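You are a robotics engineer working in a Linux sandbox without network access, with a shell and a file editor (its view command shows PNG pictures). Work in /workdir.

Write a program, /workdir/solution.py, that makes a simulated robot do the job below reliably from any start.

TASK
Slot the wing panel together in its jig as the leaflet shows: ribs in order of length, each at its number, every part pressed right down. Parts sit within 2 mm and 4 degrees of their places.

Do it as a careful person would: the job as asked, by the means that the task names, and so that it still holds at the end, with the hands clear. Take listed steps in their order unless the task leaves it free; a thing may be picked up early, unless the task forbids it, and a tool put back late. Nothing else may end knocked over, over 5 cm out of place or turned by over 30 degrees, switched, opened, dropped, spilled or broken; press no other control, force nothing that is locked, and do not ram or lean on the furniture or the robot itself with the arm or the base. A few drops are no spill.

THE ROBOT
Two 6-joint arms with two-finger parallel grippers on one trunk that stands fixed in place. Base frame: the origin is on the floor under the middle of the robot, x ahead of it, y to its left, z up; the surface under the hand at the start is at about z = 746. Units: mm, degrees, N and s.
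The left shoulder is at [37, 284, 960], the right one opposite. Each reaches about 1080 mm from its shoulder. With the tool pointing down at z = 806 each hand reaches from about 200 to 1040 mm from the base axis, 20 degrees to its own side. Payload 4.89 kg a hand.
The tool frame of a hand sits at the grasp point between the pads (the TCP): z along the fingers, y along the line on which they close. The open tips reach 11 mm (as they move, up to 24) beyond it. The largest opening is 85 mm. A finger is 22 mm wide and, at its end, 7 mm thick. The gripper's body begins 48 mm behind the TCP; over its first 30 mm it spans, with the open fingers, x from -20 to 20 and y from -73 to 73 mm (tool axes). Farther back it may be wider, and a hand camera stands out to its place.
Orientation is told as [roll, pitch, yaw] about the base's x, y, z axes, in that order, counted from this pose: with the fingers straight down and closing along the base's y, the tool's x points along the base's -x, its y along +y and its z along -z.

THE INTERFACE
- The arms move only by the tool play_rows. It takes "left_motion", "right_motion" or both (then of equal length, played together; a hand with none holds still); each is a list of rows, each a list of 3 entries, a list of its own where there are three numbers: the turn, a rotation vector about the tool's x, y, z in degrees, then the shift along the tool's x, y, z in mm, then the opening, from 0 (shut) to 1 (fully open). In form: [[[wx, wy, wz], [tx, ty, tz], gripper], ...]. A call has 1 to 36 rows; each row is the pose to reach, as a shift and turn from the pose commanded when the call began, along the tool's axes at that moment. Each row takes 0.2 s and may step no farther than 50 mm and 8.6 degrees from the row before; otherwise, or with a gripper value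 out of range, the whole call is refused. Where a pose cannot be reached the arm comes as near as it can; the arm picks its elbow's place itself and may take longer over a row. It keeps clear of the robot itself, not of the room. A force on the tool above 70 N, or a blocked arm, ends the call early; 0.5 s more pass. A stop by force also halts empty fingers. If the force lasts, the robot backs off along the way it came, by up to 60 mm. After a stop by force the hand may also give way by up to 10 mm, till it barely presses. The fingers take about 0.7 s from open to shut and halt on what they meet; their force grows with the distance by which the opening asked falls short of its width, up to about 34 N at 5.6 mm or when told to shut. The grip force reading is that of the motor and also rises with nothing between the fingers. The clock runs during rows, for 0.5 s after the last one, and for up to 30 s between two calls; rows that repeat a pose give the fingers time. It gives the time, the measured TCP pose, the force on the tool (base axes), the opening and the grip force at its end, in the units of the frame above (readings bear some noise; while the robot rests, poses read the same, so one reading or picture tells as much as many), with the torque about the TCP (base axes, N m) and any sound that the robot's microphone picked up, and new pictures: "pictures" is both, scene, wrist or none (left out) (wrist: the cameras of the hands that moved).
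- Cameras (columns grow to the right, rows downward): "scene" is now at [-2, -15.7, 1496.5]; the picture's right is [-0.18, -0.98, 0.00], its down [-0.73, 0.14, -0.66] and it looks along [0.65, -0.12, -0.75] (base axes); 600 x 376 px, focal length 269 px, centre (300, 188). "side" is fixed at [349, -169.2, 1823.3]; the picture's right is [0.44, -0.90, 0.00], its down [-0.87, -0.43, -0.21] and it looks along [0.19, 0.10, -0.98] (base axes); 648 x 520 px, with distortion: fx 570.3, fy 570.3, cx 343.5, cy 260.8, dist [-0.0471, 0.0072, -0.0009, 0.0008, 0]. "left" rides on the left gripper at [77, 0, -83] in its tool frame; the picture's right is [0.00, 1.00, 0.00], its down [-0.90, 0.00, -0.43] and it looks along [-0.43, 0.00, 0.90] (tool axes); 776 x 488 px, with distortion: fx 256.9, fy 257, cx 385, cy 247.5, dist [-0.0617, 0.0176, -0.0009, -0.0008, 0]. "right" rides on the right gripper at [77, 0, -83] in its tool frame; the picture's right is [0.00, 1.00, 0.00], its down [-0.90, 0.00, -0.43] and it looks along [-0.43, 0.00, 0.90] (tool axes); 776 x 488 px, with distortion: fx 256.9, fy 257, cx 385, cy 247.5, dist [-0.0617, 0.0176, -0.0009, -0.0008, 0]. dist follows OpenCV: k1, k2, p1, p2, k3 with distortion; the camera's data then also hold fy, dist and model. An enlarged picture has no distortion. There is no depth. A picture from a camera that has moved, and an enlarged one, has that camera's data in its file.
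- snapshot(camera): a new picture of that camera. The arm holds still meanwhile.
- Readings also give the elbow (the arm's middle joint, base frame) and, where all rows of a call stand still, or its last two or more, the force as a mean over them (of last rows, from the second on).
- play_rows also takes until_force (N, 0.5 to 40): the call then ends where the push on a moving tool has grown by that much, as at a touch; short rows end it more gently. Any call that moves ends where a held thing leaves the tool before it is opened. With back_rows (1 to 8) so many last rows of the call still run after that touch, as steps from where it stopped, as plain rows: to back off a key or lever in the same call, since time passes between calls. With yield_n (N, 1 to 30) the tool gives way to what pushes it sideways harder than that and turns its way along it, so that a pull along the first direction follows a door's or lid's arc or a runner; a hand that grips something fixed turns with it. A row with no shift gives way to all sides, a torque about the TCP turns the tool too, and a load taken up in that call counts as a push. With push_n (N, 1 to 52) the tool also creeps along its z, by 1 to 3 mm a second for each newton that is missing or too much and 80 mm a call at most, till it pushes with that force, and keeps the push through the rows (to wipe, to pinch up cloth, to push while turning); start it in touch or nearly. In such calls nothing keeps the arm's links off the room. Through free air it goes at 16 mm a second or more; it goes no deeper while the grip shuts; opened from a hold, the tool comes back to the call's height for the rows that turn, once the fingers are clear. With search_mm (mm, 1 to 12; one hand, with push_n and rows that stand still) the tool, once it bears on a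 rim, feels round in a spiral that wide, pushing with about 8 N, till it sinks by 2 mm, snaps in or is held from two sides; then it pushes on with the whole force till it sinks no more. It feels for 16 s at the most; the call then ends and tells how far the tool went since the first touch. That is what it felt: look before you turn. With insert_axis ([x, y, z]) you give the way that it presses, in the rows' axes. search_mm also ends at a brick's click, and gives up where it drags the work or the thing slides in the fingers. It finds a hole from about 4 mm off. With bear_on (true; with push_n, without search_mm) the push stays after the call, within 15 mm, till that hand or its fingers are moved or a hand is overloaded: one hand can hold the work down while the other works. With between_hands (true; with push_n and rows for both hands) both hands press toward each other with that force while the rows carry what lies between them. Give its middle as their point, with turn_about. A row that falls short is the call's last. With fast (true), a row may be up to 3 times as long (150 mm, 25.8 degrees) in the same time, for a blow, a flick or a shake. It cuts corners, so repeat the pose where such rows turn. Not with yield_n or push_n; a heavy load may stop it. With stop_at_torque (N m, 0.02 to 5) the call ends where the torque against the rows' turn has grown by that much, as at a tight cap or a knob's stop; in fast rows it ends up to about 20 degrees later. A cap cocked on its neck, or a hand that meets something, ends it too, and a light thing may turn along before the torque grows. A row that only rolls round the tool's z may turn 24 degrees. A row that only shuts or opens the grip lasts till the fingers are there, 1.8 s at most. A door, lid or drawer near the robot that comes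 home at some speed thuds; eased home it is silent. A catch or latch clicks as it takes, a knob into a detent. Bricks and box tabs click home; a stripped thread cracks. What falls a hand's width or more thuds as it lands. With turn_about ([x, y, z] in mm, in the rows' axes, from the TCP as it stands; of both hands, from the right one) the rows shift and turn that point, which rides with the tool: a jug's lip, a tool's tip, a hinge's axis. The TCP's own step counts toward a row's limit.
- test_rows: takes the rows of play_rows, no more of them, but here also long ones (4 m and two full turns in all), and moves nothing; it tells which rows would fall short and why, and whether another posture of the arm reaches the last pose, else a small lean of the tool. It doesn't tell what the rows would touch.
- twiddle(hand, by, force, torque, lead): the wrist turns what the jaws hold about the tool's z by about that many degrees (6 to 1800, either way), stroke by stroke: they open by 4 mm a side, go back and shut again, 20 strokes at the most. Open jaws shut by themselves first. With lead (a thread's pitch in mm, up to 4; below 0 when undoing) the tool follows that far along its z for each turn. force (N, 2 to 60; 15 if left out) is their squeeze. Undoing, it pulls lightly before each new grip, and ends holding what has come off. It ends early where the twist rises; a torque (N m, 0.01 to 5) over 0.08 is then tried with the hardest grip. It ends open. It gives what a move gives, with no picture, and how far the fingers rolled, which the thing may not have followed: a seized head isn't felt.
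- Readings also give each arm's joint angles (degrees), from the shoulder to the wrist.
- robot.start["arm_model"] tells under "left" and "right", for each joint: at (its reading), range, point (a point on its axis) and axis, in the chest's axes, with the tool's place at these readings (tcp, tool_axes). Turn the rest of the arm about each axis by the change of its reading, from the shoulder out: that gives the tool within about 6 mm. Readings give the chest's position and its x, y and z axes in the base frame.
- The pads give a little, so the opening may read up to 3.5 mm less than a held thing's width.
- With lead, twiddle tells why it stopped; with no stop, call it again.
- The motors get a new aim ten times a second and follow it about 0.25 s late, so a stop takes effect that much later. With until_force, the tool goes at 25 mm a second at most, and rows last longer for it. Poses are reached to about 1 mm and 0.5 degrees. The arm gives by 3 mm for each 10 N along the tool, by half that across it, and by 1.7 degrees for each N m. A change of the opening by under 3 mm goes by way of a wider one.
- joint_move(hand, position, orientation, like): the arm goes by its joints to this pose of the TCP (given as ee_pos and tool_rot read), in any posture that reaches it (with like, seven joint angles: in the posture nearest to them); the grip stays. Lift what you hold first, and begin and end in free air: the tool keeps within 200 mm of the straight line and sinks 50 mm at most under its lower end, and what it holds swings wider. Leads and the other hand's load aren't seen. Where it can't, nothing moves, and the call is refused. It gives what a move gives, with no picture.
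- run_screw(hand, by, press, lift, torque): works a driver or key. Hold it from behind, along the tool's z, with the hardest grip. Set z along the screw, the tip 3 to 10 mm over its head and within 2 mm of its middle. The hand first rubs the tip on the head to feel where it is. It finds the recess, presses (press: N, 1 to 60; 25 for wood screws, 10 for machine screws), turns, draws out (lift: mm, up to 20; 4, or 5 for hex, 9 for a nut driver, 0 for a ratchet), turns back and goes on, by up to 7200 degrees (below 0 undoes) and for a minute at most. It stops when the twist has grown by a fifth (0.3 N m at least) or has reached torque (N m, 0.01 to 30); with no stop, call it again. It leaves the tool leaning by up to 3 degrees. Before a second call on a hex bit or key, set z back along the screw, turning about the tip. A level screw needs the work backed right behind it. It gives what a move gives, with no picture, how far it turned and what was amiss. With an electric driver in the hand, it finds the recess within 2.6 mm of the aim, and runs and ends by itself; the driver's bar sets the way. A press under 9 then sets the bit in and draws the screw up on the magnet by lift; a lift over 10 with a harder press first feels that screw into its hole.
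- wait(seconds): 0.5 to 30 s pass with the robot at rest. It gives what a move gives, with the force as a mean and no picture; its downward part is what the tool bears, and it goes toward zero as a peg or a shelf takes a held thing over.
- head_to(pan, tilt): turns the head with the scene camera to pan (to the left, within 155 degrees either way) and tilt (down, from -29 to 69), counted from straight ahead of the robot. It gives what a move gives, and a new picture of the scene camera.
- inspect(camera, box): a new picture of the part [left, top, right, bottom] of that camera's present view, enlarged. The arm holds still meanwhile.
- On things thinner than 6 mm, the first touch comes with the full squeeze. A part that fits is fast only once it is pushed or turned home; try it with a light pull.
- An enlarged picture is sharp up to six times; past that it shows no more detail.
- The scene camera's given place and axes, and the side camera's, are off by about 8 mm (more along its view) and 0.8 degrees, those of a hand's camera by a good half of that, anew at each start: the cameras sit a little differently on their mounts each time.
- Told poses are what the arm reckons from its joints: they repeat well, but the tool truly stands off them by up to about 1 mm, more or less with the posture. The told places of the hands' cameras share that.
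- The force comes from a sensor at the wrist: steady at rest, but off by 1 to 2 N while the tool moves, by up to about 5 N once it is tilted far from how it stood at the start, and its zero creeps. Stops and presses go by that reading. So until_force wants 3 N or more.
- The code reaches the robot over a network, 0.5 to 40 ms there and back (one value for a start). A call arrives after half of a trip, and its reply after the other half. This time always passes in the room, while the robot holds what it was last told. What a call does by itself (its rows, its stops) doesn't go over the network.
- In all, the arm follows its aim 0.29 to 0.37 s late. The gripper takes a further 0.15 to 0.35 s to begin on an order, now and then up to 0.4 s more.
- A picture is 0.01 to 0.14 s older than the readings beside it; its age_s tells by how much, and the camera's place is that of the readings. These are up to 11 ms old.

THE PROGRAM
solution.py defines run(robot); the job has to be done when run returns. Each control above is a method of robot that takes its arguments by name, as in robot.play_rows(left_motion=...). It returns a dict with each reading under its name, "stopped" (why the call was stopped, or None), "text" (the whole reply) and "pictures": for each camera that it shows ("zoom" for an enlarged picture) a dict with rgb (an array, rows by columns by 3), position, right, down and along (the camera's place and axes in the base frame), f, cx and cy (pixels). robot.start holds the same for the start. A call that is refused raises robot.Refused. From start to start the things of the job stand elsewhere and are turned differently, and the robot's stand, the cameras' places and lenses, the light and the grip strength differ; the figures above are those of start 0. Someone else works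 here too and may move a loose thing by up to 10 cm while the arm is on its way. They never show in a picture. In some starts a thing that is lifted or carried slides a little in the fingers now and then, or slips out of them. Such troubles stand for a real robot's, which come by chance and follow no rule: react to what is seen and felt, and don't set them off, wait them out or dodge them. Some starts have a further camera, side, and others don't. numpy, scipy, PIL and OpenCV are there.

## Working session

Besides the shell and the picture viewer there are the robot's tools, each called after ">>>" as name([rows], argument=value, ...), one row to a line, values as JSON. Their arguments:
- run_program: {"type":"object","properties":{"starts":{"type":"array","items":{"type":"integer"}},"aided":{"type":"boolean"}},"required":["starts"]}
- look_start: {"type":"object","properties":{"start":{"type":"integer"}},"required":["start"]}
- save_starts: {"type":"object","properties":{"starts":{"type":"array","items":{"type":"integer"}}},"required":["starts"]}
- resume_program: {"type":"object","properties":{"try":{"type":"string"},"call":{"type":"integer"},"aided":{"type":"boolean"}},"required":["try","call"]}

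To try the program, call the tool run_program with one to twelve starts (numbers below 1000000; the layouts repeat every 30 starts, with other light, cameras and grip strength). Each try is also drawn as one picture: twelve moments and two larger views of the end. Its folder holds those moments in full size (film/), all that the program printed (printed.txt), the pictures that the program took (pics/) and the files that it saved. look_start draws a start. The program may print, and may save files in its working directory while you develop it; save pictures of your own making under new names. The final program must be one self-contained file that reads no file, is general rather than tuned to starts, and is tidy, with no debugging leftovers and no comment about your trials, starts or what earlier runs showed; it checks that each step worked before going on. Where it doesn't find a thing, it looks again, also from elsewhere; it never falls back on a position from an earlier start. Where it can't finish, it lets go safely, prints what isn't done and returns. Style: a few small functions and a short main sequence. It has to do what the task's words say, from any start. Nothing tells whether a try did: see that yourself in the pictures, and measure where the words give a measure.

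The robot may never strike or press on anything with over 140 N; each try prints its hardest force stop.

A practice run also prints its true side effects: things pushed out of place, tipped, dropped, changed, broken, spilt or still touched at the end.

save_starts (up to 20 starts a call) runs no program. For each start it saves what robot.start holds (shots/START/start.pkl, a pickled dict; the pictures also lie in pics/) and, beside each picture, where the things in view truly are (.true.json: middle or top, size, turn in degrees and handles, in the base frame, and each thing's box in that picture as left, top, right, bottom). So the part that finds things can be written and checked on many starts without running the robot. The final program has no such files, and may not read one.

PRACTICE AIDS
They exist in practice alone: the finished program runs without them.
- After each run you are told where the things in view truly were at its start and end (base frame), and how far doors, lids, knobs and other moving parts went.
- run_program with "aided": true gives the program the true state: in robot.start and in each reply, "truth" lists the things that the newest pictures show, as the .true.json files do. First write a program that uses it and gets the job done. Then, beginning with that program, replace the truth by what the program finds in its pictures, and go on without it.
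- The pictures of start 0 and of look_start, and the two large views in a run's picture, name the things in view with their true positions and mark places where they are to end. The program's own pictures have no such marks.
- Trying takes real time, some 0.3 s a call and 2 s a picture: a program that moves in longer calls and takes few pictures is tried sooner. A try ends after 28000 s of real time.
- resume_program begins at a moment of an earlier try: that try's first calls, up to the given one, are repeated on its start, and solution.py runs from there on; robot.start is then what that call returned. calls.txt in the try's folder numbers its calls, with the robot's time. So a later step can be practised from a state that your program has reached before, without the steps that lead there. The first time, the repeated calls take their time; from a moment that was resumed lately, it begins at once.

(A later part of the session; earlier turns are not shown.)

```bash
cd /workdir && sed -n 330,650p solution.py
```

```text
    for i, gap in enumerate(PLAN[:, 4]):
        pair = np.sqrt(np.interp(shifts - gap / 2, across, lines[i]) * np.interp(shifts + gap / 2, across, lines[i]))
        k = pair.argmax()
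        ground = paper[i, abs(across - shifts[k]) < gap / 2 + 2]
        if 0 < k < len(shifts) - 1 and pair[k] > .015 and ground.min() > 4.2 and np.ptp(ground) < .35:
            numbers.append(i)
            found.append(middle[i] + normal[i] * (shifts[k] + peak(pair, k) / 4))
    return np.array(numbers, int), carry(inv(view.pose), np.reshape(found, (-1, 3)))


def plan_misses(camera, numbers, rays):
    """By how much these rays miss their lines on the plan."""
    rays = rays @ camera[:3, :3].T
    hits = camera[:2, 3] - rays[:, :2] * (camera[2, 3] / rays[:, 2:])
    return ((hits - PLAN[numbers, :2]) * PLAN[numbers, 2:4]).sum(1)


def fit_plan(views, jig, mount):
    """The jig's pose and the camera's error on its mount, and the share of the plan that bears them out.

    The slanted lines of the trailing edge count on their own, as they alone tell one rib's place from the next.
    """
    def poses(v):
        return jig @ flat(*v[:4]), frame(v[4:7], v[7:])

    def misses(v):
        board, error = poses(v)
        return np.concatenate([plan_misses(inv(board) @ view.told @ error, *found)
                               for view, found in zip(views, seen)])

    values = np.r_[0, 0, 0, 0, mount[:3, 3], turn_of(mount)]
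    for reach in (13, 9, 4, 2, 1.5):
        for view in views:
            view.pose = inv(poses(values)[0]) @ view.told @ poses(values)[1]
        seen = [plan_rays(view, reach) for view in views]
        values = least_squares(lambda v: np.r_[misses(v), v[4:7] * .02, v[7:] * .2, v[:4] * .002], values,
                               loss="cauchy", f_scale=reach / 8).x
    met = np.concatenate([numbers for numbers, _ in seen])[abs(misses(values)) < .4]
    shares, slanted = np.bincount(met, minlength=len(PLAN)) / len(views), PLAN[:, 4] > 12
    return *poses(values), min(shares[slanted].mean(), shares[~slanted].mean())


# ---------------------------------------------------------------- fitting parts to pictures

def seen_edges(part, pose, view, others):
    """Which of the part's edge points this view should show."""
    points = carry(pose, part.points)
    towards = unit(view.eye - points) @ pose[:3, :3]
    facing = np.maximum(*((towards * normals).sum(1) for normals in part.normals)) > .03
    pixels = view.pixels(points)
    shown = facing & (pixels > 3).all(1) & (pixels < view.size - 4).all(1)
    for solid, where in [(part, pose), *view.blinds, *others]:
        if shown.any():
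            shown[shown] = ~solid.hides(where, points[shown], view.eye)
    return shown


def edge_profiles(part, pose, view, shown, offsets, blur):
    """Edge strength across each shown point, and how a step of the part moves the point."""
    points = part.points[shown]
    pixels = view.pixels(carry(pose, points))
    along = unit(view.pixels(carry(pose, points + part.tangents[shown] * .1)) - pixels)
    across = along[:, ::-1] * [1, -1]
    scale = view.focal[0] / np.maximum(carry(inv(view.pose) @ pose, points)[:, 2:], 20)
    grid = pixels[:, None, None] + scale[:, None, None] * (
        across[:, None, None] * offsets[:, None, None] + along[:, None, None] * np.linspace(-.8, .8, 5)[:, None])
    sigma = max(blur, .7 / np.median(scale)) / (offsets[1] - offsets[0])
    slope = gaussian_filter1d(view.read(grid).mean(2), sigma, axis=1, order=1) * sigma * 2.5
    step = np.nan_to_num(norm(slope, axis=2))
    moves = [((view.pixels(carry(pose @ frame(d[:3], d[3:]), points)) - pixels) * across).sum(1) / scale[:, 0] * 100
             for d in np.eye(6) / 100]
    return step / (step + .25), np.transpose(moves)


def fit_part(part, pose, views, play, others=(), fine=.12):
    """Moves the part, within play (shift and turn in its own axes), onto the views' edges.

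    Returns the pose and the share of its long edges and of its short edges that were found.
    """
    play, moved = np.array(play, float), np.zeros(6)
    lever = np.array([1, 1, 1, .3, part.length / 115, part.length / 115])
    reach = (play * lever).max()
    while True:
        blur = max(reach / 14, fine)
        offsets = np.linspace(-2.5 * reach - 3, 2.5 * reach + 3, 161)
        masks = [seen_edges(part, pose, view, others) for view in views]
        if sum(mask.sum() for mask in masks) < 12:
            return pose, 0.0, 0.0
        found = [edge_profiles(part, pose, view, mask, offsets, blur) for view, mask in zip(views, masks) if mask.any()]
        strength, moves = (np.concatenate(column) for column in zip(*found))

        def support(steps):
            index = np.clip((steps @ moves.T - offsets[0]) / (offsets[1] - offsets[0]), 0, 159.99)
            whole, rows = index.astype(int), np.arange(len(moves))
            return strength[rows, whole] * (1 - index + whole) + strength[rows, whole + 1] * (index - whole)

        best, span = np.zeros(6), np.minimum(play, reach / lever)
        for a, b in [(1, 5), (2, 4), (0, 2), (0, 4), (1, 3), (1, 2), (1, 5), (0, 1)]:
            if span[a] or span[b]:
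                steps = np.tile(best, (441, 1))
                steps[:, [a, b]] += np.mgrid[-10:11, -10:11].reshape(2, -1).T / 10 * span[[a, b]]
                strain = ((steps + moved) / (play + 1e-6)) ** 2
                best = steps[(support(steps).sum(1) - .3 * (strain + strain ** 4).sum(1)).argmax()]
        pose, moved = pose @ frame(best[:3], best[3:]), moved + best
        if reach < .4:
            break
        reach /= 2.6
    at = support(best)
    beside = np.minimum(*(np.array([np.interp(o + side, offsets, row) for o, row in zip(moves @ best, strength)])
                          for side in (-1.6, 1.6)))
    hit = (at > .2) & (at > 1.5 * beside)
    points, tangents = (np.concatenate([rows[mask] for mask in masks]) for rows in (part.points, part.tangents))
    long = abs(tangents[:, 0]) > .8
    tips = [hit[tip].mean() for tip in ~long & (abs(points[:, 0] - part.ends[:, None]) < 2.5) if tip.sum() > 1]
    short = hit[~long].sum() / max((~long).sum(), 2)
    return pose, hit[long].sum() / max(long.sum(), 8), (short + min(tips, default=short)) / 2


def fit_any_way(part, pose, views, play, others, fallen=False):
    """Fits the part in each attitude in which it looks much the same; the given one wins a close call."""
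    leans, bias = (0,), .06
    if fallen:
        leans, bias = ((0, -20, 20, -40, 40), .06) if part.slotted else ((0, -30, 30), .12)
    fits = [fit_part(part, pose @ turn @ rolled(lean), views, play, others)
            for turn in part.likenesses for lean in leans]
    return max(fits, key=lambda fit: fit[1] + fit[2] / 2 + bias * (fit is fits[0]))


# ---------------------------------------------------------------- the hands

CAMERA = frame((77, 0, -83)) @ np.array([[0, -.9023, -.4311, 0], [1, 0, 0, 0], [0, -.4311, .9023, 0], [0, 0, 0, 1]])
FINGER = Solid([(-12, -24), (12, -24), (12, 1), (-12, 1)], 9)
KNUCKLE = Solid([(-20, -100), (20, -100), (20, -24), (-20, -24)], 44)
PALM = Solid([(-38, -120), (38, -120), (38, -46), (-38, -46)], 80)
STILL = [np.eye(4)] * 2
CRUISE = 95.0  # the TCP's height for crossing the bench


class Hand:
    """One arm, with its camera, moved and read in the jig's frame."""

    def __init__(self, robot, side, jig):
        self.robot, self.side, self.jig = robot, side, jig
        self.sign = 1 if side == "left" else -1
        self.base = np.add(robot.start["chest position"], robot.start["arm_model"][side]["point"][0])
        self.lens = View(robot.start["pictures"][side])
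        self.mount, self.gap, self.calibrated = np.eye(4), 85.0, False
        self.other = self.part = self.hold = None
        self.update(robot.start)

    def update(self, reply):
        roll, pitch, yaw = reply[f"{self.side}_tool_rot"]
        self.told = tool(*reply[f"{self.side}_ee_pos"], yaw, pitch, roll)
        self.opening = reply[f"{self.side}_opening"]

    @property
    def pose(self):
        return inv(self.jig) @ self.told

    @property
    def load(self):
        """The pose of the part in the fingers."""
        return self.pose @ self.hold

    @property
    def ready(self):
        """Whether the part is held upright and at a spot that lets it go into the jig."""
        return abs(roll_of(DOWN @ self.hold)) < 12 and abs(self.part.spots - inv(self.hold)[0, 3]).min() < 7

    def clear(self, pose):
        """The hand's pose that has the held part at this pose, but raised clear of the bench."""
        return flat(z=max(0, 45 - carry(pose, self.part.corners)[:, 2].min())) @ pose @ inv(self.hold)

    def distance(self, pose):
        """How far the arm has to stretch for this pose."""
        return norm((self.jig @ pose)[:2, 3] - self.base[:2])

    def send(self, poses, **options):
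        """Runs through these poses, given in the tool's present frame."""
        rows = [[turn_of(pose).tolist(), pose[:3, 3].tolist(), self.gap / 85] for pose in poses]
        reply = self.robot.play_rows(**{f"{self.side}_motion": rows}, **options)
        self.update(reply)
        self.other.update(reply)
        return reply

    def play(self, poses, **options):
        """Runs through these poses and checks that the arm met nothing hard and still holds its part."""
        reply = self.send(poses, **options)
        if "passed its limit" in str(reply["stopped"]) or "was blocked" in str(reply["stopped"]):
            self.send([frame(self.pose[2, :3] * up) for up in range(20, 201, 20)], until_force=25)
            raise Trouble(f"the {self.side} arm met something and has drawn back")
        if self.part and (self.opening < 1.5 or "left the tool" in str(reply["stopped"])):
            lost, self.part = self.part, None
            lost.lose(self.load)
            self.grip(20)
            raise Trouble(f"the {lost.name} slipped out of the fingers")
        return reply

    def move(self, *targets, gap=None, stride=40, roughly=False, **options):
        """Goes straight from pose to pose; unless that may be rough or it feels its way, it has to arrive."""
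        self.gap = self.gap if gap is None else gap
        path, last = [], self.pose
        for target in targets:
            swing = yaw_of(target @ DOWN) - yaw_of(last @ DOWN)
            lean = turn_of(inv(flat(yaw=swing) @ last) @ target)
            shift = target[:3, 3] - last[:3, 3]
            count = int(max(norm(shift) / stride, (abs(swing) + norm(lean)) / 8)) + 1
            for share in np.arange(1, count + 1) / count:
                path.append(flat(yaw=swing * share) @ last @ frame(turn=lean * share))
                path[-1][:3, 3] = last[:3, 3] + shift * share
            last = target
        path.append(last)
        while path:
            count = len(path) if len(path) <= 30 else 25
            rows = [inv(self.pose) @ pose for pose in path[:count]]
            reply = self.play(rows, **(options if count == len(path) else {}))
            if not (roughly or "until_force" in options or near(self.pose, path[count - 1], 8, 5)):
                raise Trouble(f"the {self.side} arm did not get where it was sent")
            path = path[count:]
        return reply

    def travel(self, *targets, **options):
        """Rises clear of everything on the bench, then goes from pose to pose."""
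        return self.move(raised(self.pose, CRUISE), *targets, **options)

    def settle(self, target):
        """Goes to a pose in free air and takes out what is left of the error."""
        for _ in range(3):
            self.move(target, stride=15)
            if norm((self.pose - target)[:2, 3]) < .4 and near(self.pose, target, 1, .25):
                return

    def nudge(self, shift, rows=1, **options):
        """Shifts the commanded pose, along the jig's axes."""
        shift = np.array(shift, float) @ self.pose[:3, :3]
        return self.play([frame(shift * (k + 1) / rows) for k in range(rows)], **options)

    def grip(self, gap):
        self.gap = gap
        self.play(STILL)

    def release(self):
        """Opens a little and draws straight back."""
        self.part = None
        self.grip(self.opening + 7)
        self.play([frame((0, 0, -step)) for step in (8, 22, 40)])

    def fingers(self):
        """Solids that stand for the gripper, with their poses."""
        reach = TIP - 13 * (self.opening / 85) ** 2.5
        sides = [(solid, self.pose @ frame((0, side * (self.opening / 2 + out), z)))
                 for solid, out, z in ((FINGER, 4, reach), (FINGER, 4, reach - 14), (KNUCKLE, 19, reach - 10))
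                 for side in (-1, 1)]
        return [*sides, (PALM, self.pose)]

    def adopt(self, picture):
        """The view for a picture of this hand's camera."""
        view = View(picture)
        view.pose = inv(self.jig) @ view.told @ self.mount
        view.blinds = self.fingers() + self.other.fingers()
        return view

    def look(self, target, points, **options):
        """Comes to rest at this pose and takes an enlarged picture of these points."""
        self.move(target, target, **options)
        return self.zoom(points)

    def zoom(self, points):
        """An enlarged picture that holds these points."""
        local = carry(inv(self.pose @ CAMERA @ self.mount), points)
        slopes = local[:, :2] / np.maximum(local[:, 2:], 10)
        r2 = np.minimum((slopes ** 2).sum(1, keepdims=True), 3)
        pixels = slopes * (1 - .06 * r2 + .018 * r2 ** 2) * self.lens.focal + self.lens.centre
        half = np.clip(np.ptp(pixels, axis=0) / 2 + 18, (66, 42), (380, 240))
        middle = np.clip((pixels.min(0) + pixels.max(0)) / 2, half, self.lens.size - half - 1)
        return self.enlarge(np.r_[middle - half, middle + half].astype(int).tolist())

    def enlarge(self, box):
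        return self.adopt(self.robot.inspect(camera=self.side, box=box)["pictures"]["zoom"])

    def calibrate(self, shift):
        """Finds the jig and the camera's true place by looking at the plan from several sides."""
        self.make_room(flat())
        aside = flat(shift[0] / 3, shift[1] / 3 + 50 * self.sign)
        reply = self.move(*[aside @ tool(90, 0, 190)] * 2, roughly=True, pictures="wrist")
        score, jig = spot_board(View(reply["pictures"][self.side]), self.jig[2, 3])
        if score < .45:
            raise Trouble("the jig is not under the hand")
        self.jig = jig
        patch = [(x, y, 0) for x in (10, 140) for y in (-70, 70)]
        turns = [(0, -20, 0), (100, 0, 18), (0, 15, 0), (-100, 0, -18)]
        views = [self.zoom(patch), *(self.look(aside @ tool(45, 0, 110, *turn), patch, roughly=True) for turn in turns)]
        fits = [fit_plan(views, *fit_plan(views[:1], jig @ flat(y=y), self.mount)[:2]) for y in range(-38, 39, 19)]
        jig, mount, share = max(fits, key=lambda fit: fit[2])
        if share < .12:
            raise Trouble("the plan on the jig was not recognised")
        self.jig, self.mount, self.calibrated = jig, mount, True

    def rest(self):
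        """Rises and goes aside."""
        aside = inv(self.jig) @ tool(450, 520 * self.sign, self.jig[2, 3] + 240)
        if not near(self.pose, aside, 20, 8):
            self.travel(aside, roughly=True)

    def make_room(self, pose):
        """Sends the other hand aside unless it is well to its own side of this pose."""
        if (pose - self.other.pose)[1, 3] * self.sign < 230:
            self.other.rest()


# ---------------------------------------------------------------- finding the parts

CORNER = np.array([-260, -520, TABLE - 3])  # of the grid of cells over the bench
CELL = np.array([1.25, 1.25, 2.5])
CELLS = np.array([544, 912, 28])
RANDOM = np.random.default_rng(0)


def likeness(picture, colour):
    """How much each pixel (log colour, white at 0) is of this colour, from 0 to 1."""
    red, green, blue = np.moveaxis(picture, 2, 0)
```

>>> run_program(starts=[300,301,302,303,304,306,309,312,313,314,319,321], aided=false)

```text
start 300: the program ran to its end; ended at 826 s after 408 calls; force stops 0; side effects: none; picture: runs/046_start300/film.png
truly, at the start (base frame, mm): wing rib middle [609.0, 263.0, 766.0], turned -90.0 degrees; wing rib middle [591.0, 236.0, 764.0], turned -90.0 degrees; wing rib middle [622.0, 209.0, 767.0], turned -90.0 degrees; wing rib middle [600.0, 182.0, 765.0], turned -90.0 degrees; wing rib middle [586.0, 155.0, 763.0], turned -90.0 degrees; wing rib middle [613.0, 128.0, 766.0], turned -90.0 degrees; wing rib middle [595.0, 101.0, 764.0], turned -90.0 degrees; wing rib middle [617.0, 74.0, 767.0], turned -90.0 degrees; wing rib middle [604.0, 47.0, 765.0], turned -90.0 degrees; main spar middle [660.0, -412.0, 761.0], turned 0.0 degrees; rear spar middle [599.0, -203.0, 758.0], turned -34.0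 degrees; top spar middle [660.0, -474.0, 762.0], turned 0.0 degrees; leading edge strip middle [660.0, -507.0, 758.0], turned 0.0 degrees; trailing edge strip middle [660.0, -546.0, 756.0], turned 0.0 degrees; yellow video lead middle [586.0, 369.0, 743.0]; yellow video plug middle [679.0, 345.0, 746.0], turned -90.0 degrees
truly, at the end (base frame, mm): wing rib middle [613.0, -142.0, 765.0], turned -90.0 degrees; wing rib middle [595.0, -294.0, 764.0], turned -90.0 degrees; wing rib middle [626.0, -28.0, 767.0], turned -90.0 degrees; wing rib middle [604.0, -218.0, 765.0], turned -90.0 degrees; wing rib middle [590.0, -332.0, 763.0], turned -90.0 degrees; wing rib middle [617.0, -104.0, 766.0], turned -90.0 degrees; wing rib middle [599.0, -256.0, 764.0], turned -90.0 degrees; wing rib middle [622.0, -66.0, 767.0], turned -90.0 degrees; wing rib middle [608.0, -180.0, 765.0], turned -90.0 degrees; main spar middle [564.0, -181.0, 761.0], turned 90.0 degrees; rear spar middle [610.0, -180.0, 758.0], turned 90.0 degrees; top spar middle [586.0, -180.0, 773.0], turned -90.0 degrees; leading edge strip middle [535.0, -180.0, 758.0], turned -90.0 degrees; trailing edge strip middle [684.0, -181.0, 756.0], turned -103.0 degrees; red power lead middle [558.0, 525.0, 742.0]; yellow video lead middle [586.0, 369.0, 743.0]
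Looking again: the rib 6 slipped out of the fingers
The wing panel is together.

start 301: the program ran to its end; ended at 762 s after 383 calls; force stops 0; side effects: none; picture: runs/046_start301/film.png
truly, at the start (base frame, mm): wing rib middle [608.0, 413.0, 766.0], turned -90.0 degrees; wing rib middle [590.0, 386.0, 764.0], turned -90.0 degrees; wing rib middle [622.0, 359.0, 767.0], turned -90.0 degrees; wing rib middle [599.0, 332.0, 765.0], turned -90.0 degrees; wing rib middle [586.0, 305.0, 763.0], turned -90.0 degrees; wing rib middle [613.0, 278.0, 766.0], turned -90.0 degrees; wing rib middle [595.0, 251.0, 764.0], turned -90.0 degrees; wing rib middle [617.0, 224.0, 767.0], turned -90.0 degrees; wing rib middle [604.0, 197.0, 765.0], turned -90.0 degrees; main spar middle [660.0, -262.0, 761.0], turned 0.0 degrees; rear spar middle [514.0, 32.0, 758.0], turned -2.0 degrees; top spar middle [660.0, -324.0, 762.0], turned 0.0 degrees; leading edge strip middle [660.0, -357.0, 758.0], turned 0.0 degrees; trailing edge strip middle [660.0, -396.0, 756.0], turned 0.0 degrees; yellow video lead middle [586.0, 520.0, 743.0]; yellow video plug middle [678.0, 495.0, 746.0], turned -90.0 degrees
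truly, at the end (base frame, mm): wing rib middle [612.0, 8.0, 765.0], turned -90.0 degrees; wing rib middle [594.0, -144.0, 764.0], turned -90.0 degrees; wing rib middle [626.0, 122.0, 767.0], turned -90.0 degrees; wing rib middle [603.0, -68.0, 765.0], turned -90.0 degrees; wing rib middle [589.0, -181.0, 763.0], turned -90.0 degrees; wing rib middle [617.0, 46.0, 766.0], turned -90.0 degrees; wing rib middle [598.0, -106.0, 764.0], turned -90.0 degrees; wing rib middle [621.0, 84.0, 767.0], turned -90.0 degrees; wing rib middle [608.0, -30.0, 765.0], turned -90.0 degrees; main spar middle [564.0, -30.0, 761.0], turned 90.0 degrees; rear spar middle [610.0, -30.0, 758.0], turned 90.0 degrees; top spar middle [585.0, -30.0, 773.0], turned -90.0 degrees; leading edge strip middle [535.0, -30.0, 758.0], turned -90.0 degrees; trailing edge strip middle [684.0, -30.0, 756.0], turned -103.0 degrees; yellow video lead middle [586.0, 520.0, 743.0]; red power lead middle [558.0, 675.0, 742.0]
Looking again: the rib 8 is not down in its place
The wing panel is together.

start 302: the program ran to its end; ended at 756 s after 382 calls; force stops 0; side effects: none; picture: runs/046_start302/film.png
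truly, at the start (base frame, mm): wing rib middle [659.0, 463.0, 766.0], turned -90.0 degrees; wing rib middle [641.0, 436.0, 764.0], turned -90.0 degrees; wing rib middle [672.0, 409.0, 767.0], turned -90.0 degrees; wing rib middle [650.0, 382.0, 765.0], turned -90.0 degrees; wing rib middle [636.0, 355.0, 763.0], turned -90.0 degrees; wing rib middle [663.0, 328.0, 766.0], turned -90.0 degrees; wing rib middle [645.0, 301.0, 764.0], turned -90.0 degrees; wing rib middle [668.0, 274.0, 767.0], turned -90.0 degrees; wing rib middle [654.0, 247.0, 765.0], turned -90.0 degrees; main spar middle [710.0, -212.0, 761.0], turned 0.0 degrees; rear spar middle [710.0, -243.0, 758.0], turned 0.0 degrees; top spar middle [710.0, -274.0, 762.0], turned 0.0 degrees; leading edge strip middle [710.0, -307.0, 758.0], turned 0.0 degrees; trailing edge strip middle [710.0, -346.0, 756.0], turned 0.0 degrees; yellow video lead middle [636.0, 569.0, 743.0]; yellow video plug middle [729.0, 545.0, 746.0], turned -90.0 degrees
truly, at the end (base frame, mm): wing rib middle [663.0, 57.0, 765.0], turned -90.0 degrees; wing rib middle [645.0, -94.0, 764.0], turned -90.0 degrees; wing rib middle [676.0, 171.0, 767.0], turned -90.0 degrees; wing rib middle [654.0, -18.0, 765.0], turned -90.0 degrees; wing rib middle [640.0, -132.0, 763.0], turned -90.0 degrees; wing rib middle [667.0, 95.0, 766.0], turned -90.0 degrees; wing rib middle [649.0, -57.0, 764.0], turned -90.0 degrees; wing rib middle [671.0, 133.0, 767.0], turned -90.0 degrees; wing rib middle [658.0, 20.0, 765.0], turned -90.0 degrees; main spar middle [614.0, 20.0, 761.0], turned -90.0 degrees; rear spar middle [660.0, 20.0, 758.0], turned 90.0 degrees; top spar middle [636.0, 20.0, 773.0], turned -90.0 degrees; leading edge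 strip middle [585.0, 20.0, 758.0], turned -90.0 degrees; trailing edge strip middle [734.0, 20.0, 756.0], turned -103.0 degrees; yellow video lead middle [636.0, 569.0, 743.0]; red power lead middle [608.0, 725.0, 742.0]
Looking again: the rib 8 slipped out of the fingers
The wing panel is together.

start 303: the program ran to its end; ended at 649 s after 351 calls; force stops 0; side effects: none; picture: runs/046_start303/film.png
truly, at the start (base frame, mm): wing rib middle [609.0, 363.0, 766.0], turned -90.0 degrees; wing rib middle [591.0, 336.0, 764.0], turned -90.0 degrees; wing rib middle [622.0, 309.0, 767.0], turned -90.0 degrees; wing rib middle [600.0, 282.0, 765.0], turned -90.0 degrees; wing rib middle [586.0, 255.0, 763.0], turned -90.0 degrees; wing rib middle [613.0, 228.0, 766.0], turned -90.0 degrees; wing rib middle [595.0, 201.0, 764.0], turned -90.0 degrees; wing rib middle [618.0, 174.0, 767.0], turned -90.0 degrees; wing rib middle [604.0, 147.0, 765.0], turned -90.0 degrees; main spar middle [660.0, -312.0, 761.0], turned 0.0 degrees; rear spar middle [568.0, -142.0, 758.0], turned 40.0 degrees; top spar middle [660.0, -374.0, 762.0], turned 0.0 degrees; leading edge strip middle [660.0, -407.0, 758.0], turned 0.0 degrees; trailing edge strip middle [660.0, -446.0, 756.0], turned 0.0 degrees; yellow video plug middle [679.0, 445.0, 746.0], turned -90.0 degrees; yellow video lead middle [586.0, 469.0, 743.0]
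truly, at the end (base frame, mm): wing rib middle [612.0, -43.0, 765.0], turned -90.0 degrees; wing rib middle [595.0, -194.0, 764.0], turned -90.0 degrees; wing rib middle [625.0, 71.0, 767.0], turned -90.0 degrees; wing rib middle [604.0, -119.0, 765.0], turned -90.0 degrees; wing rib middle [590.0, -232.0, 763.0], turned -90.0 degrees; wing rib middle [617.0, -5.0, 766.0], turned -90.0 degrees; wing rib middle [599.0, -157.0, 764.0], turned -90.0 degrees; wing rib middle [621.0, 33.0, 767.0], turned -90.0 degrees; wing rib middle [608.0, -81.0, 765.0], turned -90.0 degrees; main spar middle [564.0, -81.0, 761.0], turned -90.0 degrees; rear spar middle [610.0, -81.0, 758.0], turned 90.0 degrees; top spar middle [586.0, -81.0, 773.0], turned -90.0 degrees; leading edge strip middle [535.0, -81.0, 758.0], turned -90.0 degrees; trailing edge strip middle [684.0, -80.0, 756.0], turned -103.0 degrees; yellow video lead middle [586.0, 469.0, 743.0]; red power lead middle [558.0, 625.0, 742.0]
The wing panel is together.

start 304: the program ran to its end; ended at 696 s after 358 calls; force stops 0; side effects: none; picture: runs/046_start304/film.png
truly, at the start (base frame, mm): wing rib middle [709.0, 363.0, 766.0], turned -90.0 degrees; wing rib middle [691.0, 336.0, 764.0], turned -90.0 degrees; wing rib middle [722.0, 309.0, 767.0], turned -90.0 degrees; wing rib middle [700.0, 282.0, 765.0], turned -90.0 degrees; wing rib middle [686.0, 255.0, 763.0], turned -90.0 degrees; wing rib middle [713.0, 228.0, 766.0], turned -90.0 degrees; wing rib middle [695.0, 201.0, 764.0], turned -90.0 degrees; wing rib middle [718.0, 174.0, 767.0], turned -90.0 degrees; wing rib middle [704.0, 147.0, 765.0], turned -90.0 degrees; main spar middle [760.0, -312.0, 761.0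], turned 0.0 degrees; rear spar middle [646.0, -122.0, 758.0], turned -108.0 degrees; top spar middle [760.0, -374.0, 762.0], turned 0.0 degrees; leading edge strip middle [760.0, -407.0, 758.0], turned 0.0 degrees; trailing edge strip middle [760.0, -446.0, 756.0], turned 0.0 degrees; yellow video lead middle [686.0, 469.0, 743.0]; yellow video plug middle [779.0, 445.0, 746.0], turned -90.0 degrees
truly, at the end (base frame, mm): wing rib middle [713.0, -42.0, 765.0], turned -90.0 degrees; wing rib middle [694.0, -194.0, 764.0], turned -89.0 degrees; wing rib middle [726.0, 72.0, 767.0], turned -90.0 degrees; wing rib middle [703.0, -118.0, 765.0], turned -89.0 degrees; wing rib middle [690.0, -232.0, 763.0], turned -90.0 degrees; wing rib middle [717.0, -4.0, 766.0], turned -90.0 degrees; wing rib middle [699.0, -156.0, 764.0], turned -90.0 degrees; wing rib middle [722.0, 34.0, 767.0], turned -89.0 degrees; wing rib middle [708.0, -80.0, 765.0], turned -90.0 degrees; main spar middle [664.0, -80.0, 761.0], turned 90.0 degrees; rear spar middle [710.0, -80.0, 758.0], turned 90.0 degrees; top spar middle [686.0, -80.0, 773.0], turned -90.0 degrees; leading edge strip middle [635.0, -81.0, 758.0], turned -90.0 degrees; trailing edge strip middle [784.0, -81.0, 756.0], turned -103.0 degrees; red power lead middle [658.0, 625.0, 742.0]; yellow video lead middle [686.0, 469.0, 743.0]
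The wing panel is together.

start 306: the program ran to its end; ended at 712 s after 364 calls; force stops 0; side effects: none; picture: runs/046_start306/film.png
truly, at the start (base frame, mm): wing rib middle [609.0, 463.0, 766.0], turned -90.0 degrees; wing rib middle [591.0, 436.0, 764.0], turned -90.0 degrees; wing rib middle [622.0, 409.0, 767.0], turned -90.0 degrees; wing rib middle [600.0, 382.0, 765.0], turned -90.0 degrees; wing rib middle [586.0, 355.0, 763.0], turned -90.0 degrees; wing rib middle [613.0, 328.0, 766.0], turned -90.0 degrees; wing rib middle [595.0, 301.0, 764.0], turned -90.0 degrees; wing rib middle [618.0, 274.0, 767.0], turned -90.0 degrees; wing rib middle [604.0, 247.0, 765.0], turned -90.0 degrees; main spar middle [660.0, -212.0, 761.0], turned 0.0 degrees; rear spar middle [588.0, -416.0, 746.0], turned 172.0 degrees; top spar middle [660.0, -274.0, 762.0], turned 0.0 degrees; leading edge strip middle [660.0, -307.0, 758.0], turned 0.0 degrees; trailing edge strip middle [660.0, -346.0, 756.0], turned 0.0 degrees; yellow video plug middle [679.0, 545.0, 746.0], turned -90.0 degrees; yellow video lead middle [586.0, 569.0, 743.0]
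truly, at the end (base frame, mm): wing rib middle [613.0, 57.0, 765.0], turned -90.0 degrees; wing rib middle [595.0, -94.0, 764.0], turned -89.0 degrees; wing rib middle [626.0, 171.0, 767.0], turned -90.0 degrees; wing rib middle [604.0, -19.0, 765.0], turned -90.0 degrees; wing rib middle [590.0, -132.0, 763.0], turned -89.0 degrees; wing rib middle [617.0, 95.0, 766.0], turned -90.0 degrees; wing rib middle [599.0, -56.0, 764.0], turned -90.0 degrees; wing rib middle [622.0, 133.0, 767.0], turned -90.0 degrees; wing rib middle [608.0, 19.0, 765.0], turned -90.0 degrees; main spar middle [564.0, 19.0, 761.0], turned -90.0 degrees; rear spar middle [610.0, 20.0, 758.0], turned -90.0 degrees; top spar middle [587.0, 20.0, 773.0], turned -90.0 degrees; leading edge strip middle [535.0, 20.0, 758.0], turned -90.0 degrees; trailing edge strip middle [684.0, 19.0, 756.0], turned -103.0 degrees; yellow video lead middle [586.0, 569.0, 743.0]; yellow video plug middle [679.0, 545.0, 746.0], turned -90.0 degrees
Looking again: the rib 7 is not down in its place
The wing panel is together.

start 309: the program ran to its end; ended at 633 s after 342 calls; force stops 0; side effects: none; picture: runs/046_start309/film.png
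truly, at the start (base frame, mm): wing rib middle [659.0, 363.0, 766.0], turned -90.0 degrees; wing rib middle [641.0, 336.0, 764.0], turned -90.0 degrees; wing rib middle [672.0, 309.0, 767.0], turned -90.0 degrees; wing rib middle [650.0, 282.0, 765.0], turned -90.0 degrees; wing rib middle [636.0, 255.0, 763.0], turned -90.0 degrees; wing rib middle [663.0, 228.0, 766.0], turned -90.0 degrees; wing rib middle [645.0, 201.0, 764.0], turned -90.0 degrees; wing rib middle [668.0, 174.0, 767.0], turned -90.0 degrees; wing rib middle [654.0, 147.0, 765.0], turned -90.0 degrees; main spar middle [710.0, -312.0, 761.0], turned 0.0 degrees; rear spar middle [710.0, -343.0, 758.0], turned 0.0 degrees; top spar middle [710.0, -374.0, 762.0], turned 0.0 degrees; leading edge strip middle [710.0, -407.0, 758.0], turned 0.0 degrees; trailing edge strip middle [710.0, -446.0, 756.0], turned 0.0 degrees; yellow video lead middle [636.0, 469.0, 743.0]; yellow video plug middle [729.0, 445.0, 746.0], turned -90.0 degrees
truly, at the end (base frame, mm): wing rib middle [662.0, -42.0, 765.0], turned -90.0 degrees; wing rib middle [644.0, -194.0, 764.0], turned -90.0 degrees; wing rib middle [676.0, 72.0, 767.0], turned -90.0 degrees; wing rib middle [653.0, -118.0, 765.0], turned -90.0 degrees; wing rib middle [639.0, -232.0, 763.0], turned -90.0 degrees; wing rib middle [667.0, -4.0, 766.0], turned -90.0 degrees; wing rib middle [648.0, -156.0, 764.0], turned -90.0 degrees; wing rib middle [672.0, 34.0, 767.0], turned -90.0 degrees; wing rib middle [658.0, -80.0, 765.0], turned -90.0 degrees; main spar middle [614.0, -80.0, 761.0], turned 90.0 degrees; rear spar middle [660.0, -80.0, 758.0], turned -90.0 degrees; top spar middle [636.0, -80.0, 773.0], turned -90.0 degrees; leading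 edge strip middle [585.0, -81.0, 758.0], turned -90.0 degrees; trailing edge strip middle [734.0, -80.0, 756.0], turned -103.0 degrees; red power lead middle [608.0, 625.0, 742.0]; yellow video lead middle [636.0, 469.0, 743.0]
The wing panel is together.

start 312: the program ran to its end; ended at 652 s after 339 calls; force stops 0; side effects: none; picture: runs/046_start312/film.png
truly, at the start (base frame, mm): wing rib middle [709.0, 413.0, 766.0], turned -90.0 degrees; wing rib middle [691.0, 386.0, 764.0], turned -90.0 degrees; wing rib middle [722.0, 359.0, 767.0], turned -90.0 degrees; wing rib middle [700.0, 332.0, 765.0], turned -90.0 degrees; wing rib middle [686.0, 305.0, 763.0], turned -90.0 degrees; wing rib middle [713.0, 278.0, 766.0], turned -90.0 degrees; wing rib middle [695.0, 251.0, 764.0], turned -90.0 degrees; wing rib middle [718.0, 224.0, 767.0], turned -90.0 degrees; wing rib middle [704.0, 197.0, 765.0], turned -90.0 degrees; main spar middle [760.0, -262.0, 761.0], turned 0.0 degrees; rear spar middle [760.0, -293.0, 758.0], turned 0.0 degrees; top spar middle [760.0, -324.0, 762.0], turned 0.0 degrees; leading edge strip middle [760.0, -357.0, 758.0], turned 0.0 degrees; trailing edge strip middle [760.0, -396.0, 756.0], turned 0.0 degrees; yellow video lead middle [686.0, 519.0, 743.0]; yellow video plug middle [779.0, 495.0, 746.0], turned -90.0 degrees
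truly, at the end (base frame, mm): wing rib middle [712.0, 8.0, 765.0], turned -90.0 degrees; wing rib middle [695.0, -144.0, 764.0], turned -90.0 degrees; wing rib middle [726.0, 122.0, 767.0], turned -90.0 degrees; wing rib middle [703.0, -68.0, 765.0], turned -90.0 degrees; wing rib middle [690.0, -182.0, 763.0], turned -90.0 degrees; wing rib middle [717.0, 46.0, 766.0], turned -90.0 degrees; wing rib middle [699.0, -106.0, 764.0], turned -90.0 degrees; wing rib middle [721.0, 84.0, 767.0], turned -90.0 degrees; wing rib middle [708.0, -30.0, 765.0], turned -90.0 degrees; main spar middle [664.0, -30.0, 761.0], turned 90.0 degrees; rear spar middle [710.0, -30.0, 758.0], turned -90.0 degrees; top spar middle [686.0, -30.0, 773.0], turned -90.0 degrees; leading edge strip middle [635.0, -30.0, 758.0], turned -90.0 degrees; trailing edge strip middle [784.0, -31.0, 756.0], turned -103.0 degrees; yellow video lead middle [686.0, 519.0, 743.0]; red power lead middle [658.0, 675.0, 742.0]
The wing panel is together.

start 313: the program ran to its end; ended at 704 s after 359 calls; force stops 0; side effects: none; picture: runs/046_start313/film.png
truly, at the start (base frame, mm): wing rib middle [658.0, 263.0, 766.0], turned -90.0 degrees; wing rib middle [640.0, 236.0, 764.0], turned -90.0 degrees; wing rib middle [672.0, 209.0, 767.0], turned -90.0 degrees; wing rib middle [649.0, 182.0, 765.0], turned -90.0 degrees; wing rib middle [636.0, 155.0, 763.0], turned -90.0 degrees; wing rib middle [663.0, 128.0, 766.0], turned -90.0 degrees; wing rib middle [645.0, 101.0, 764.0], turned -90.0 degrees; wing rib middle [667.0, 74.0, 767.0], turned -90.0 degrees; wing rib middle [654.0, 47.0, 765.0], turned -90.0 degrees; main spar middle [710.0, -412.0, 761.0],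 turned 0.0 degrees; rear spar middle [683.0, -165.0, 758.0], turned -32.0 degrees; top spar middle [710.0, -474.0, 762.0], turned 0.0 degrees; leading edge strip middle [710.0, -507.0, 758.0], turned 0.0 degrees; trailing edge strip middle [710.0, -546.0, 756.0], turned 0.0 degrees; yellow video lead middle [636.0, 370.0, 743.0]; yellow video plug middle [728.0, 345.0, 746.0], turned -90.0 degrees
truly, at the end (base frame, mm): wing rib middle [663.0, -142.0, 765.0], turned -90.0 degrees; wing rib middle [644.0, -293.0, 764.0], turned -90.0 degrees; wing rib middle [676.0, -28.0, 767.0], turned -90.0 degrees; wing rib middle [653.0, -218.0, 765.0], turned -90.0 degrees; wing rib middle [639.0, -331.0, 763.0], turned -90.0 degrees; wing rib middle [667.0, -104.0, 766.0], turned -90.0 degrees; wing rib middle [649.0, -256.0, 764.0], turned -90.0 degrees; wing rib middle [672.0, -66.0, 767.0], turned -90.0 degrees; wing rib middle [658.0, -180.0, 765.0], turned -90.0 degrees; main spar middle [614.0, -180.0, 761.0], turned -90.0 degrees; rear spar middle [660.0, -180.0, 758.0], turned 90.0 degrees; top spar middle [636.0, -180.0, 773.0], turned -90.0 degrees; leading edge strip middle [585.0, -180.0, 758.0], turned -90.0 degrees; trailing edge strip middle [734.0, -180.0, 756.0], turned -103.0 degrees; red power lead middle [608.0, 525.0, 742.0]; yellow video lead middle [636.0, 370.0, 743.0]
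The wing panel is together.

start 314: the program ran to its end; ended at 672 s after 350 calls; force stops 0; side effects: none; picture: runs/046_start314/film.png
truly, at the start (base frame, mm): wing rib middle [708.0, 263.0, 766.0], turned -90.0 degrees; wing rib middle [690.0, 236.0, 764.0], turned -90.0 degrees; wing rib middle [722.0, 209.0, 767.0], turned -90.0 degrees; wing rib middle [699.0, 182.0, 765.0], turned -90.0 degrees; wing rib middle [686.0, 155.0, 763.0], turned -90.0 degrees; wing rib middle [713.0, 128.0, 766.0], turned -90.0 degrees; wing rib middle [695.0, 101.0, 764.0], turned -90.0 degrees; wing rib middle [717.0, 74.0, 767.0], turned -90.0 degrees; wing rib middle [704.0, 47.0, 765.0], turned -90.0 degrees; main spar middle [760.0, -412.0, 761.0], turned 0.0 degrees; rear spar middle [663.0, -207.0, 758.0], turned 164.0 degrees; top spar middle [760.0, -474.0, 762.0], turned 0.0 degrees; leading edge strip middle [760.0, -507.0, 758.0], turned 0.0 degrees; trailing edge strip middle [760.0, -546.0, 756.0], turned 0.0 degrees; yellow video lead middle [686.0, 370.0, 743.0]; yellow video plug middle [778.0, 345.0, 746.0], turned -90.0 degrees
truly, at the end (base frame, mm): wing rib middle [713.0, -142.0, 765.0], turned -90.0 degrees; wing rib middle [695.0, -294.0, 764.0], turned -90.0 degrees; wing rib middle [726.0, -28.0, 767.0], turned -90.0 degrees; wing rib middle [704.0, -218.0, 765.0], turned -90.0 degrees; wing rib middle [690.0, -332.0, 763.0], turned -90.0 degrees; wing rib middle [717.0, -104.0, 766.0], turned -90.0 degrees; wing rib middle [699.0, -256.0, 764.0], turned -90.0 degrees; wing rib middle [722.0, -66.0, 767.0], turned -90.0 degrees; wing rib middle [708.0, -180.0, 765.0], turned -90.0 degrees; main spar middle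 [664.0, -180.0, 761.0], turned -90.0 degrees; rear spar middle [710.0, -180.0, 758.0], turned -90.0 degrees; top spar middle [687.0, -179.0, 773.0], turned -90.0 degrees; leading edge strip middle [635.0, -180.0, 758.0], turned -90.0 degrees; trailing edge strip middle [784.0, -180.0, 756.0], turned -103.0 degrees; red power lead middle [658.0, 525.0, 742.0]; yellow video lead middle [686.0, 370.0, 743.0]
The wing panel is together.

start 319: the program ran to its end; ended at 819 s after 427 calls; force stops 0; side effects: none; picture: runs/046_start319/film.png
truly, at the start (base frame, mm): wing rib middle [659.0, 413.0, 766.0], turned -90.0 degrees; wing rib middle [641.0, 386.0, 764.0], turned -90.0 degrees; wing rib middle [672.0, 359.0, 767.0], turned -90.0 degrees; wing rib middle [650.0, 332.0, 765.0], turned -90.0 degrees; wing rib middle [636.0, 305.0, 763.0], turned -90.0 degrees; wing rib middle [663.0, 278.0, 766.0], turned -90.0 degrees; wing rib middle [645.0, 251.0, 764.0], turned -90.0 degrees; wing rib middle [668.0, 224.0, 767.0], turned -90.0 degrees; wing rib middle [654.0, 197.0, 765.0], turned -90.0 degrees; main spar middle [710.0, -262.0, 761.0], turned 0.0 degrees; rear spar middle [685.0, -103.0, 758.0], turned -171.0 degrees; top spar middle [710.0, -324.0, 762.0], turned 0.0 degrees; leading edge strip middle [796.0, -465.0, 746.0], turned -172.0 degrees; trailing edge strip middle [710.0, -396.0, 756.0], turned 0.0 degrees; yellow video lead middle [636.0, 519.0, 743.0]; yellow video plug middle [729.0, 495.0, 746.0], turned -90.0 degrees
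truly, at the end (base frame, mm): wing rib middle [662.0, 8.0, 765.0], turned -90.0 degrees; wing rib middle [644.0, -144.0, 764.0], turned -90.0 degrees; wing rib middle [676.0, 122.0, 767.0], turned -90.0 degrees; wing rib middle [653.0, -68.0, 765.0], turned -90.0 degrees; wing rib middle [640.0, -183.0, 763.0], turned -90.0 degrees; wing rib middle [667.0, 46.0, 766.0], turned -90.0 degrees; wing rib middle [649.0, -106.0, 764.0], turned -90.0 degrees; wing rib middle [671.0, 84.0, 767.0], turned -90.0 degrees; wing rib middle [658.0, -30.0, 765.0], turned -90.0 degrees; main spar middle [614.0, -30.0, 761.0], turned -90.0 degrees; rear spar middle [660.0, -30.0, 758.0], turned -90.0 degrees; top spar middle [636.0, -31.0, 773.0], turned -90.0 degrees; leading edge strip middle [585.0, -31.0, 758.0], turned -90.0 degrees; trailing edge strip middle [734.0, -31.0, 756.0], turned -103.0 degrees; yellow video lead middle [636.0, 519.0, 743.0]; red power lead middle [608.0, 675.0, 742.0]
Looking again: the rib 1 slipped out of the fingers
Looking again: the rib 1 has to be taken anew
The wing panel is together.

start 321: the program ran to its end; ended at 686 s after 349 calls; force stops 0; side effects: none; picture: runs/046_start321/film.png
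truly, at the start (base frame, mm): wing rib middle [659.0, 313.0, 766.0], turned -90.0 degrees; wing rib middle [641.0, 286.0, 764.0], turned -90.0 degrees; wing rib middle [672.0, 259.0, 767.0], turned -90.0 degrees; wing rib middle [650.0, 232.0, 765.0], turned -90.0 degrees; wing rib middle [636.0, 205.0, 763.0], turned -90.0 degrees; wing rib middle [663.0, 178.0, 766.0], turned -90.0 degrees; wing rib middle [645.0, 151.0, 764.0], turned -90.0 degrees; wing rib middle [667.0, 124.0, 767.0], turned -90.0 degrees; wing rib middle [654.0, 97.0, 765.0], turned -90.0 degrees; main spar middle [710.0, -362.0, 761.0], turned 0.0 degrees; rear spar middle [710.0, -393.0, 758.0], turned 0.0 degrees; top spar middle [710.0, -424.0, 762.0], turned 0.0 degrees; leading edge strip middle [611.0, -206.0, 758.0], turned 174.0 degrees; trailing edge strip middle [710.0, -496.0, 756.0], turned 0.0 degrees; yellow video lead middle [636.0, 419.0, 743.0]; yellow video plug middle [729.0, 395.0, 746.0], turned -90.0 degrees
truly, at the end (base frame, mm): wing rib middle [663.0, -92.0, 765.0], turned -90.0 degrees; wing rib middle [645.0, -244.0, 764.0], turned -90.0 degrees; wing rib middle [676.0, 22.0, 767.0], turned -90.0 degrees; wing rib middle [654.0, -168.0, 765.0], turned -90.0 degrees; wing rib middle [640.0, -282.0, 763.0], turned -90.0 degrees; wing rib middle [667.0, -54.0, 766.0], turned -90.0 degrees; wing rib middle [649.0, -206.0, 764.0], turned -90.0 degrees; wing rib middle [671.0, -16.0, 767.0], turned -90.0 degrees; wing rib middle [658.0, -130.0, 765.0], turned -90.0 degrees; main spar middle [614.0, -130.0, 761.0], turned 90.0 degrees; rear spar middle [660.0, -130.0, 758.0], turned -90.0 degrees; top spar middle [636.0, -130.0, 773.0], turned -90.0 degrees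; leading edge strip middle [585.0, -130.0, 758.0], turned -90.0 degrees; trailing edge strip middle [734.0, -131.0, 756.0], turned -103.0 degrees; red power lead middle [608.0, 575.0, 742.0]; yellow video lead middle [636.0, 419.0, 743.0]
The wing panel is together.
```

```bash
cd /workdir && ls runs/046_start300 runs/046_start300/film; for d in runs/046*; do echo "== $d"; cat $d/printed.txt | cut -c1-200; grep -i -c 'thud' $d/calls.txt; done; cat dev/score.py | head -40; cmp solution.py dev/final2.py && echo same
```

```text
runs/046_start300:
calls.txt
film
film.png
pics
printed.txt
solution.py

runs/046_start300/film:
00_0s.png
01_36s.png
02_68s.png
03_125s.png
04_161s.png
05_209s.png
06_277s.png
07_355s.png
08_438s.png
09_557s.png
10_687s.png
11_826s.png
== runs/046_start300
Looking again: the rib 6 slipped out of the fingers
The wing panel is together.
0
== runs/046_start301
Looking again: the rib 8 is not down in its place
The wing panel is together.
0
== runs/046_start302
Looking again: the rib 8 slipped out of the fingers
The wing panel is together.
0
== runs/046_start303
The wing panel is together.
0
== runs/046_start304
The wing panel is together.
0
== runs/046_start306
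Looking again: the rib 7 is not down in its place
The wing panel is together.
0
== runs/046_start309
The wing panel is together.
0
== runs/046_start312
The wing panel is together.
0
== runs/046_start313
The wing panel is together.
0
== runs/046_start314
The wing panel is together.
0
== runs/046_start319
Looking again: the rib 1 slipped out of the fingers
Looking again: the rib 1 has to be taken anew
The wing panel is together.
0
== runs/046_start321
The wing panel is together.
0
# paste-free check of a run: last survey's truth is only there when aided; else use the reply
same
```

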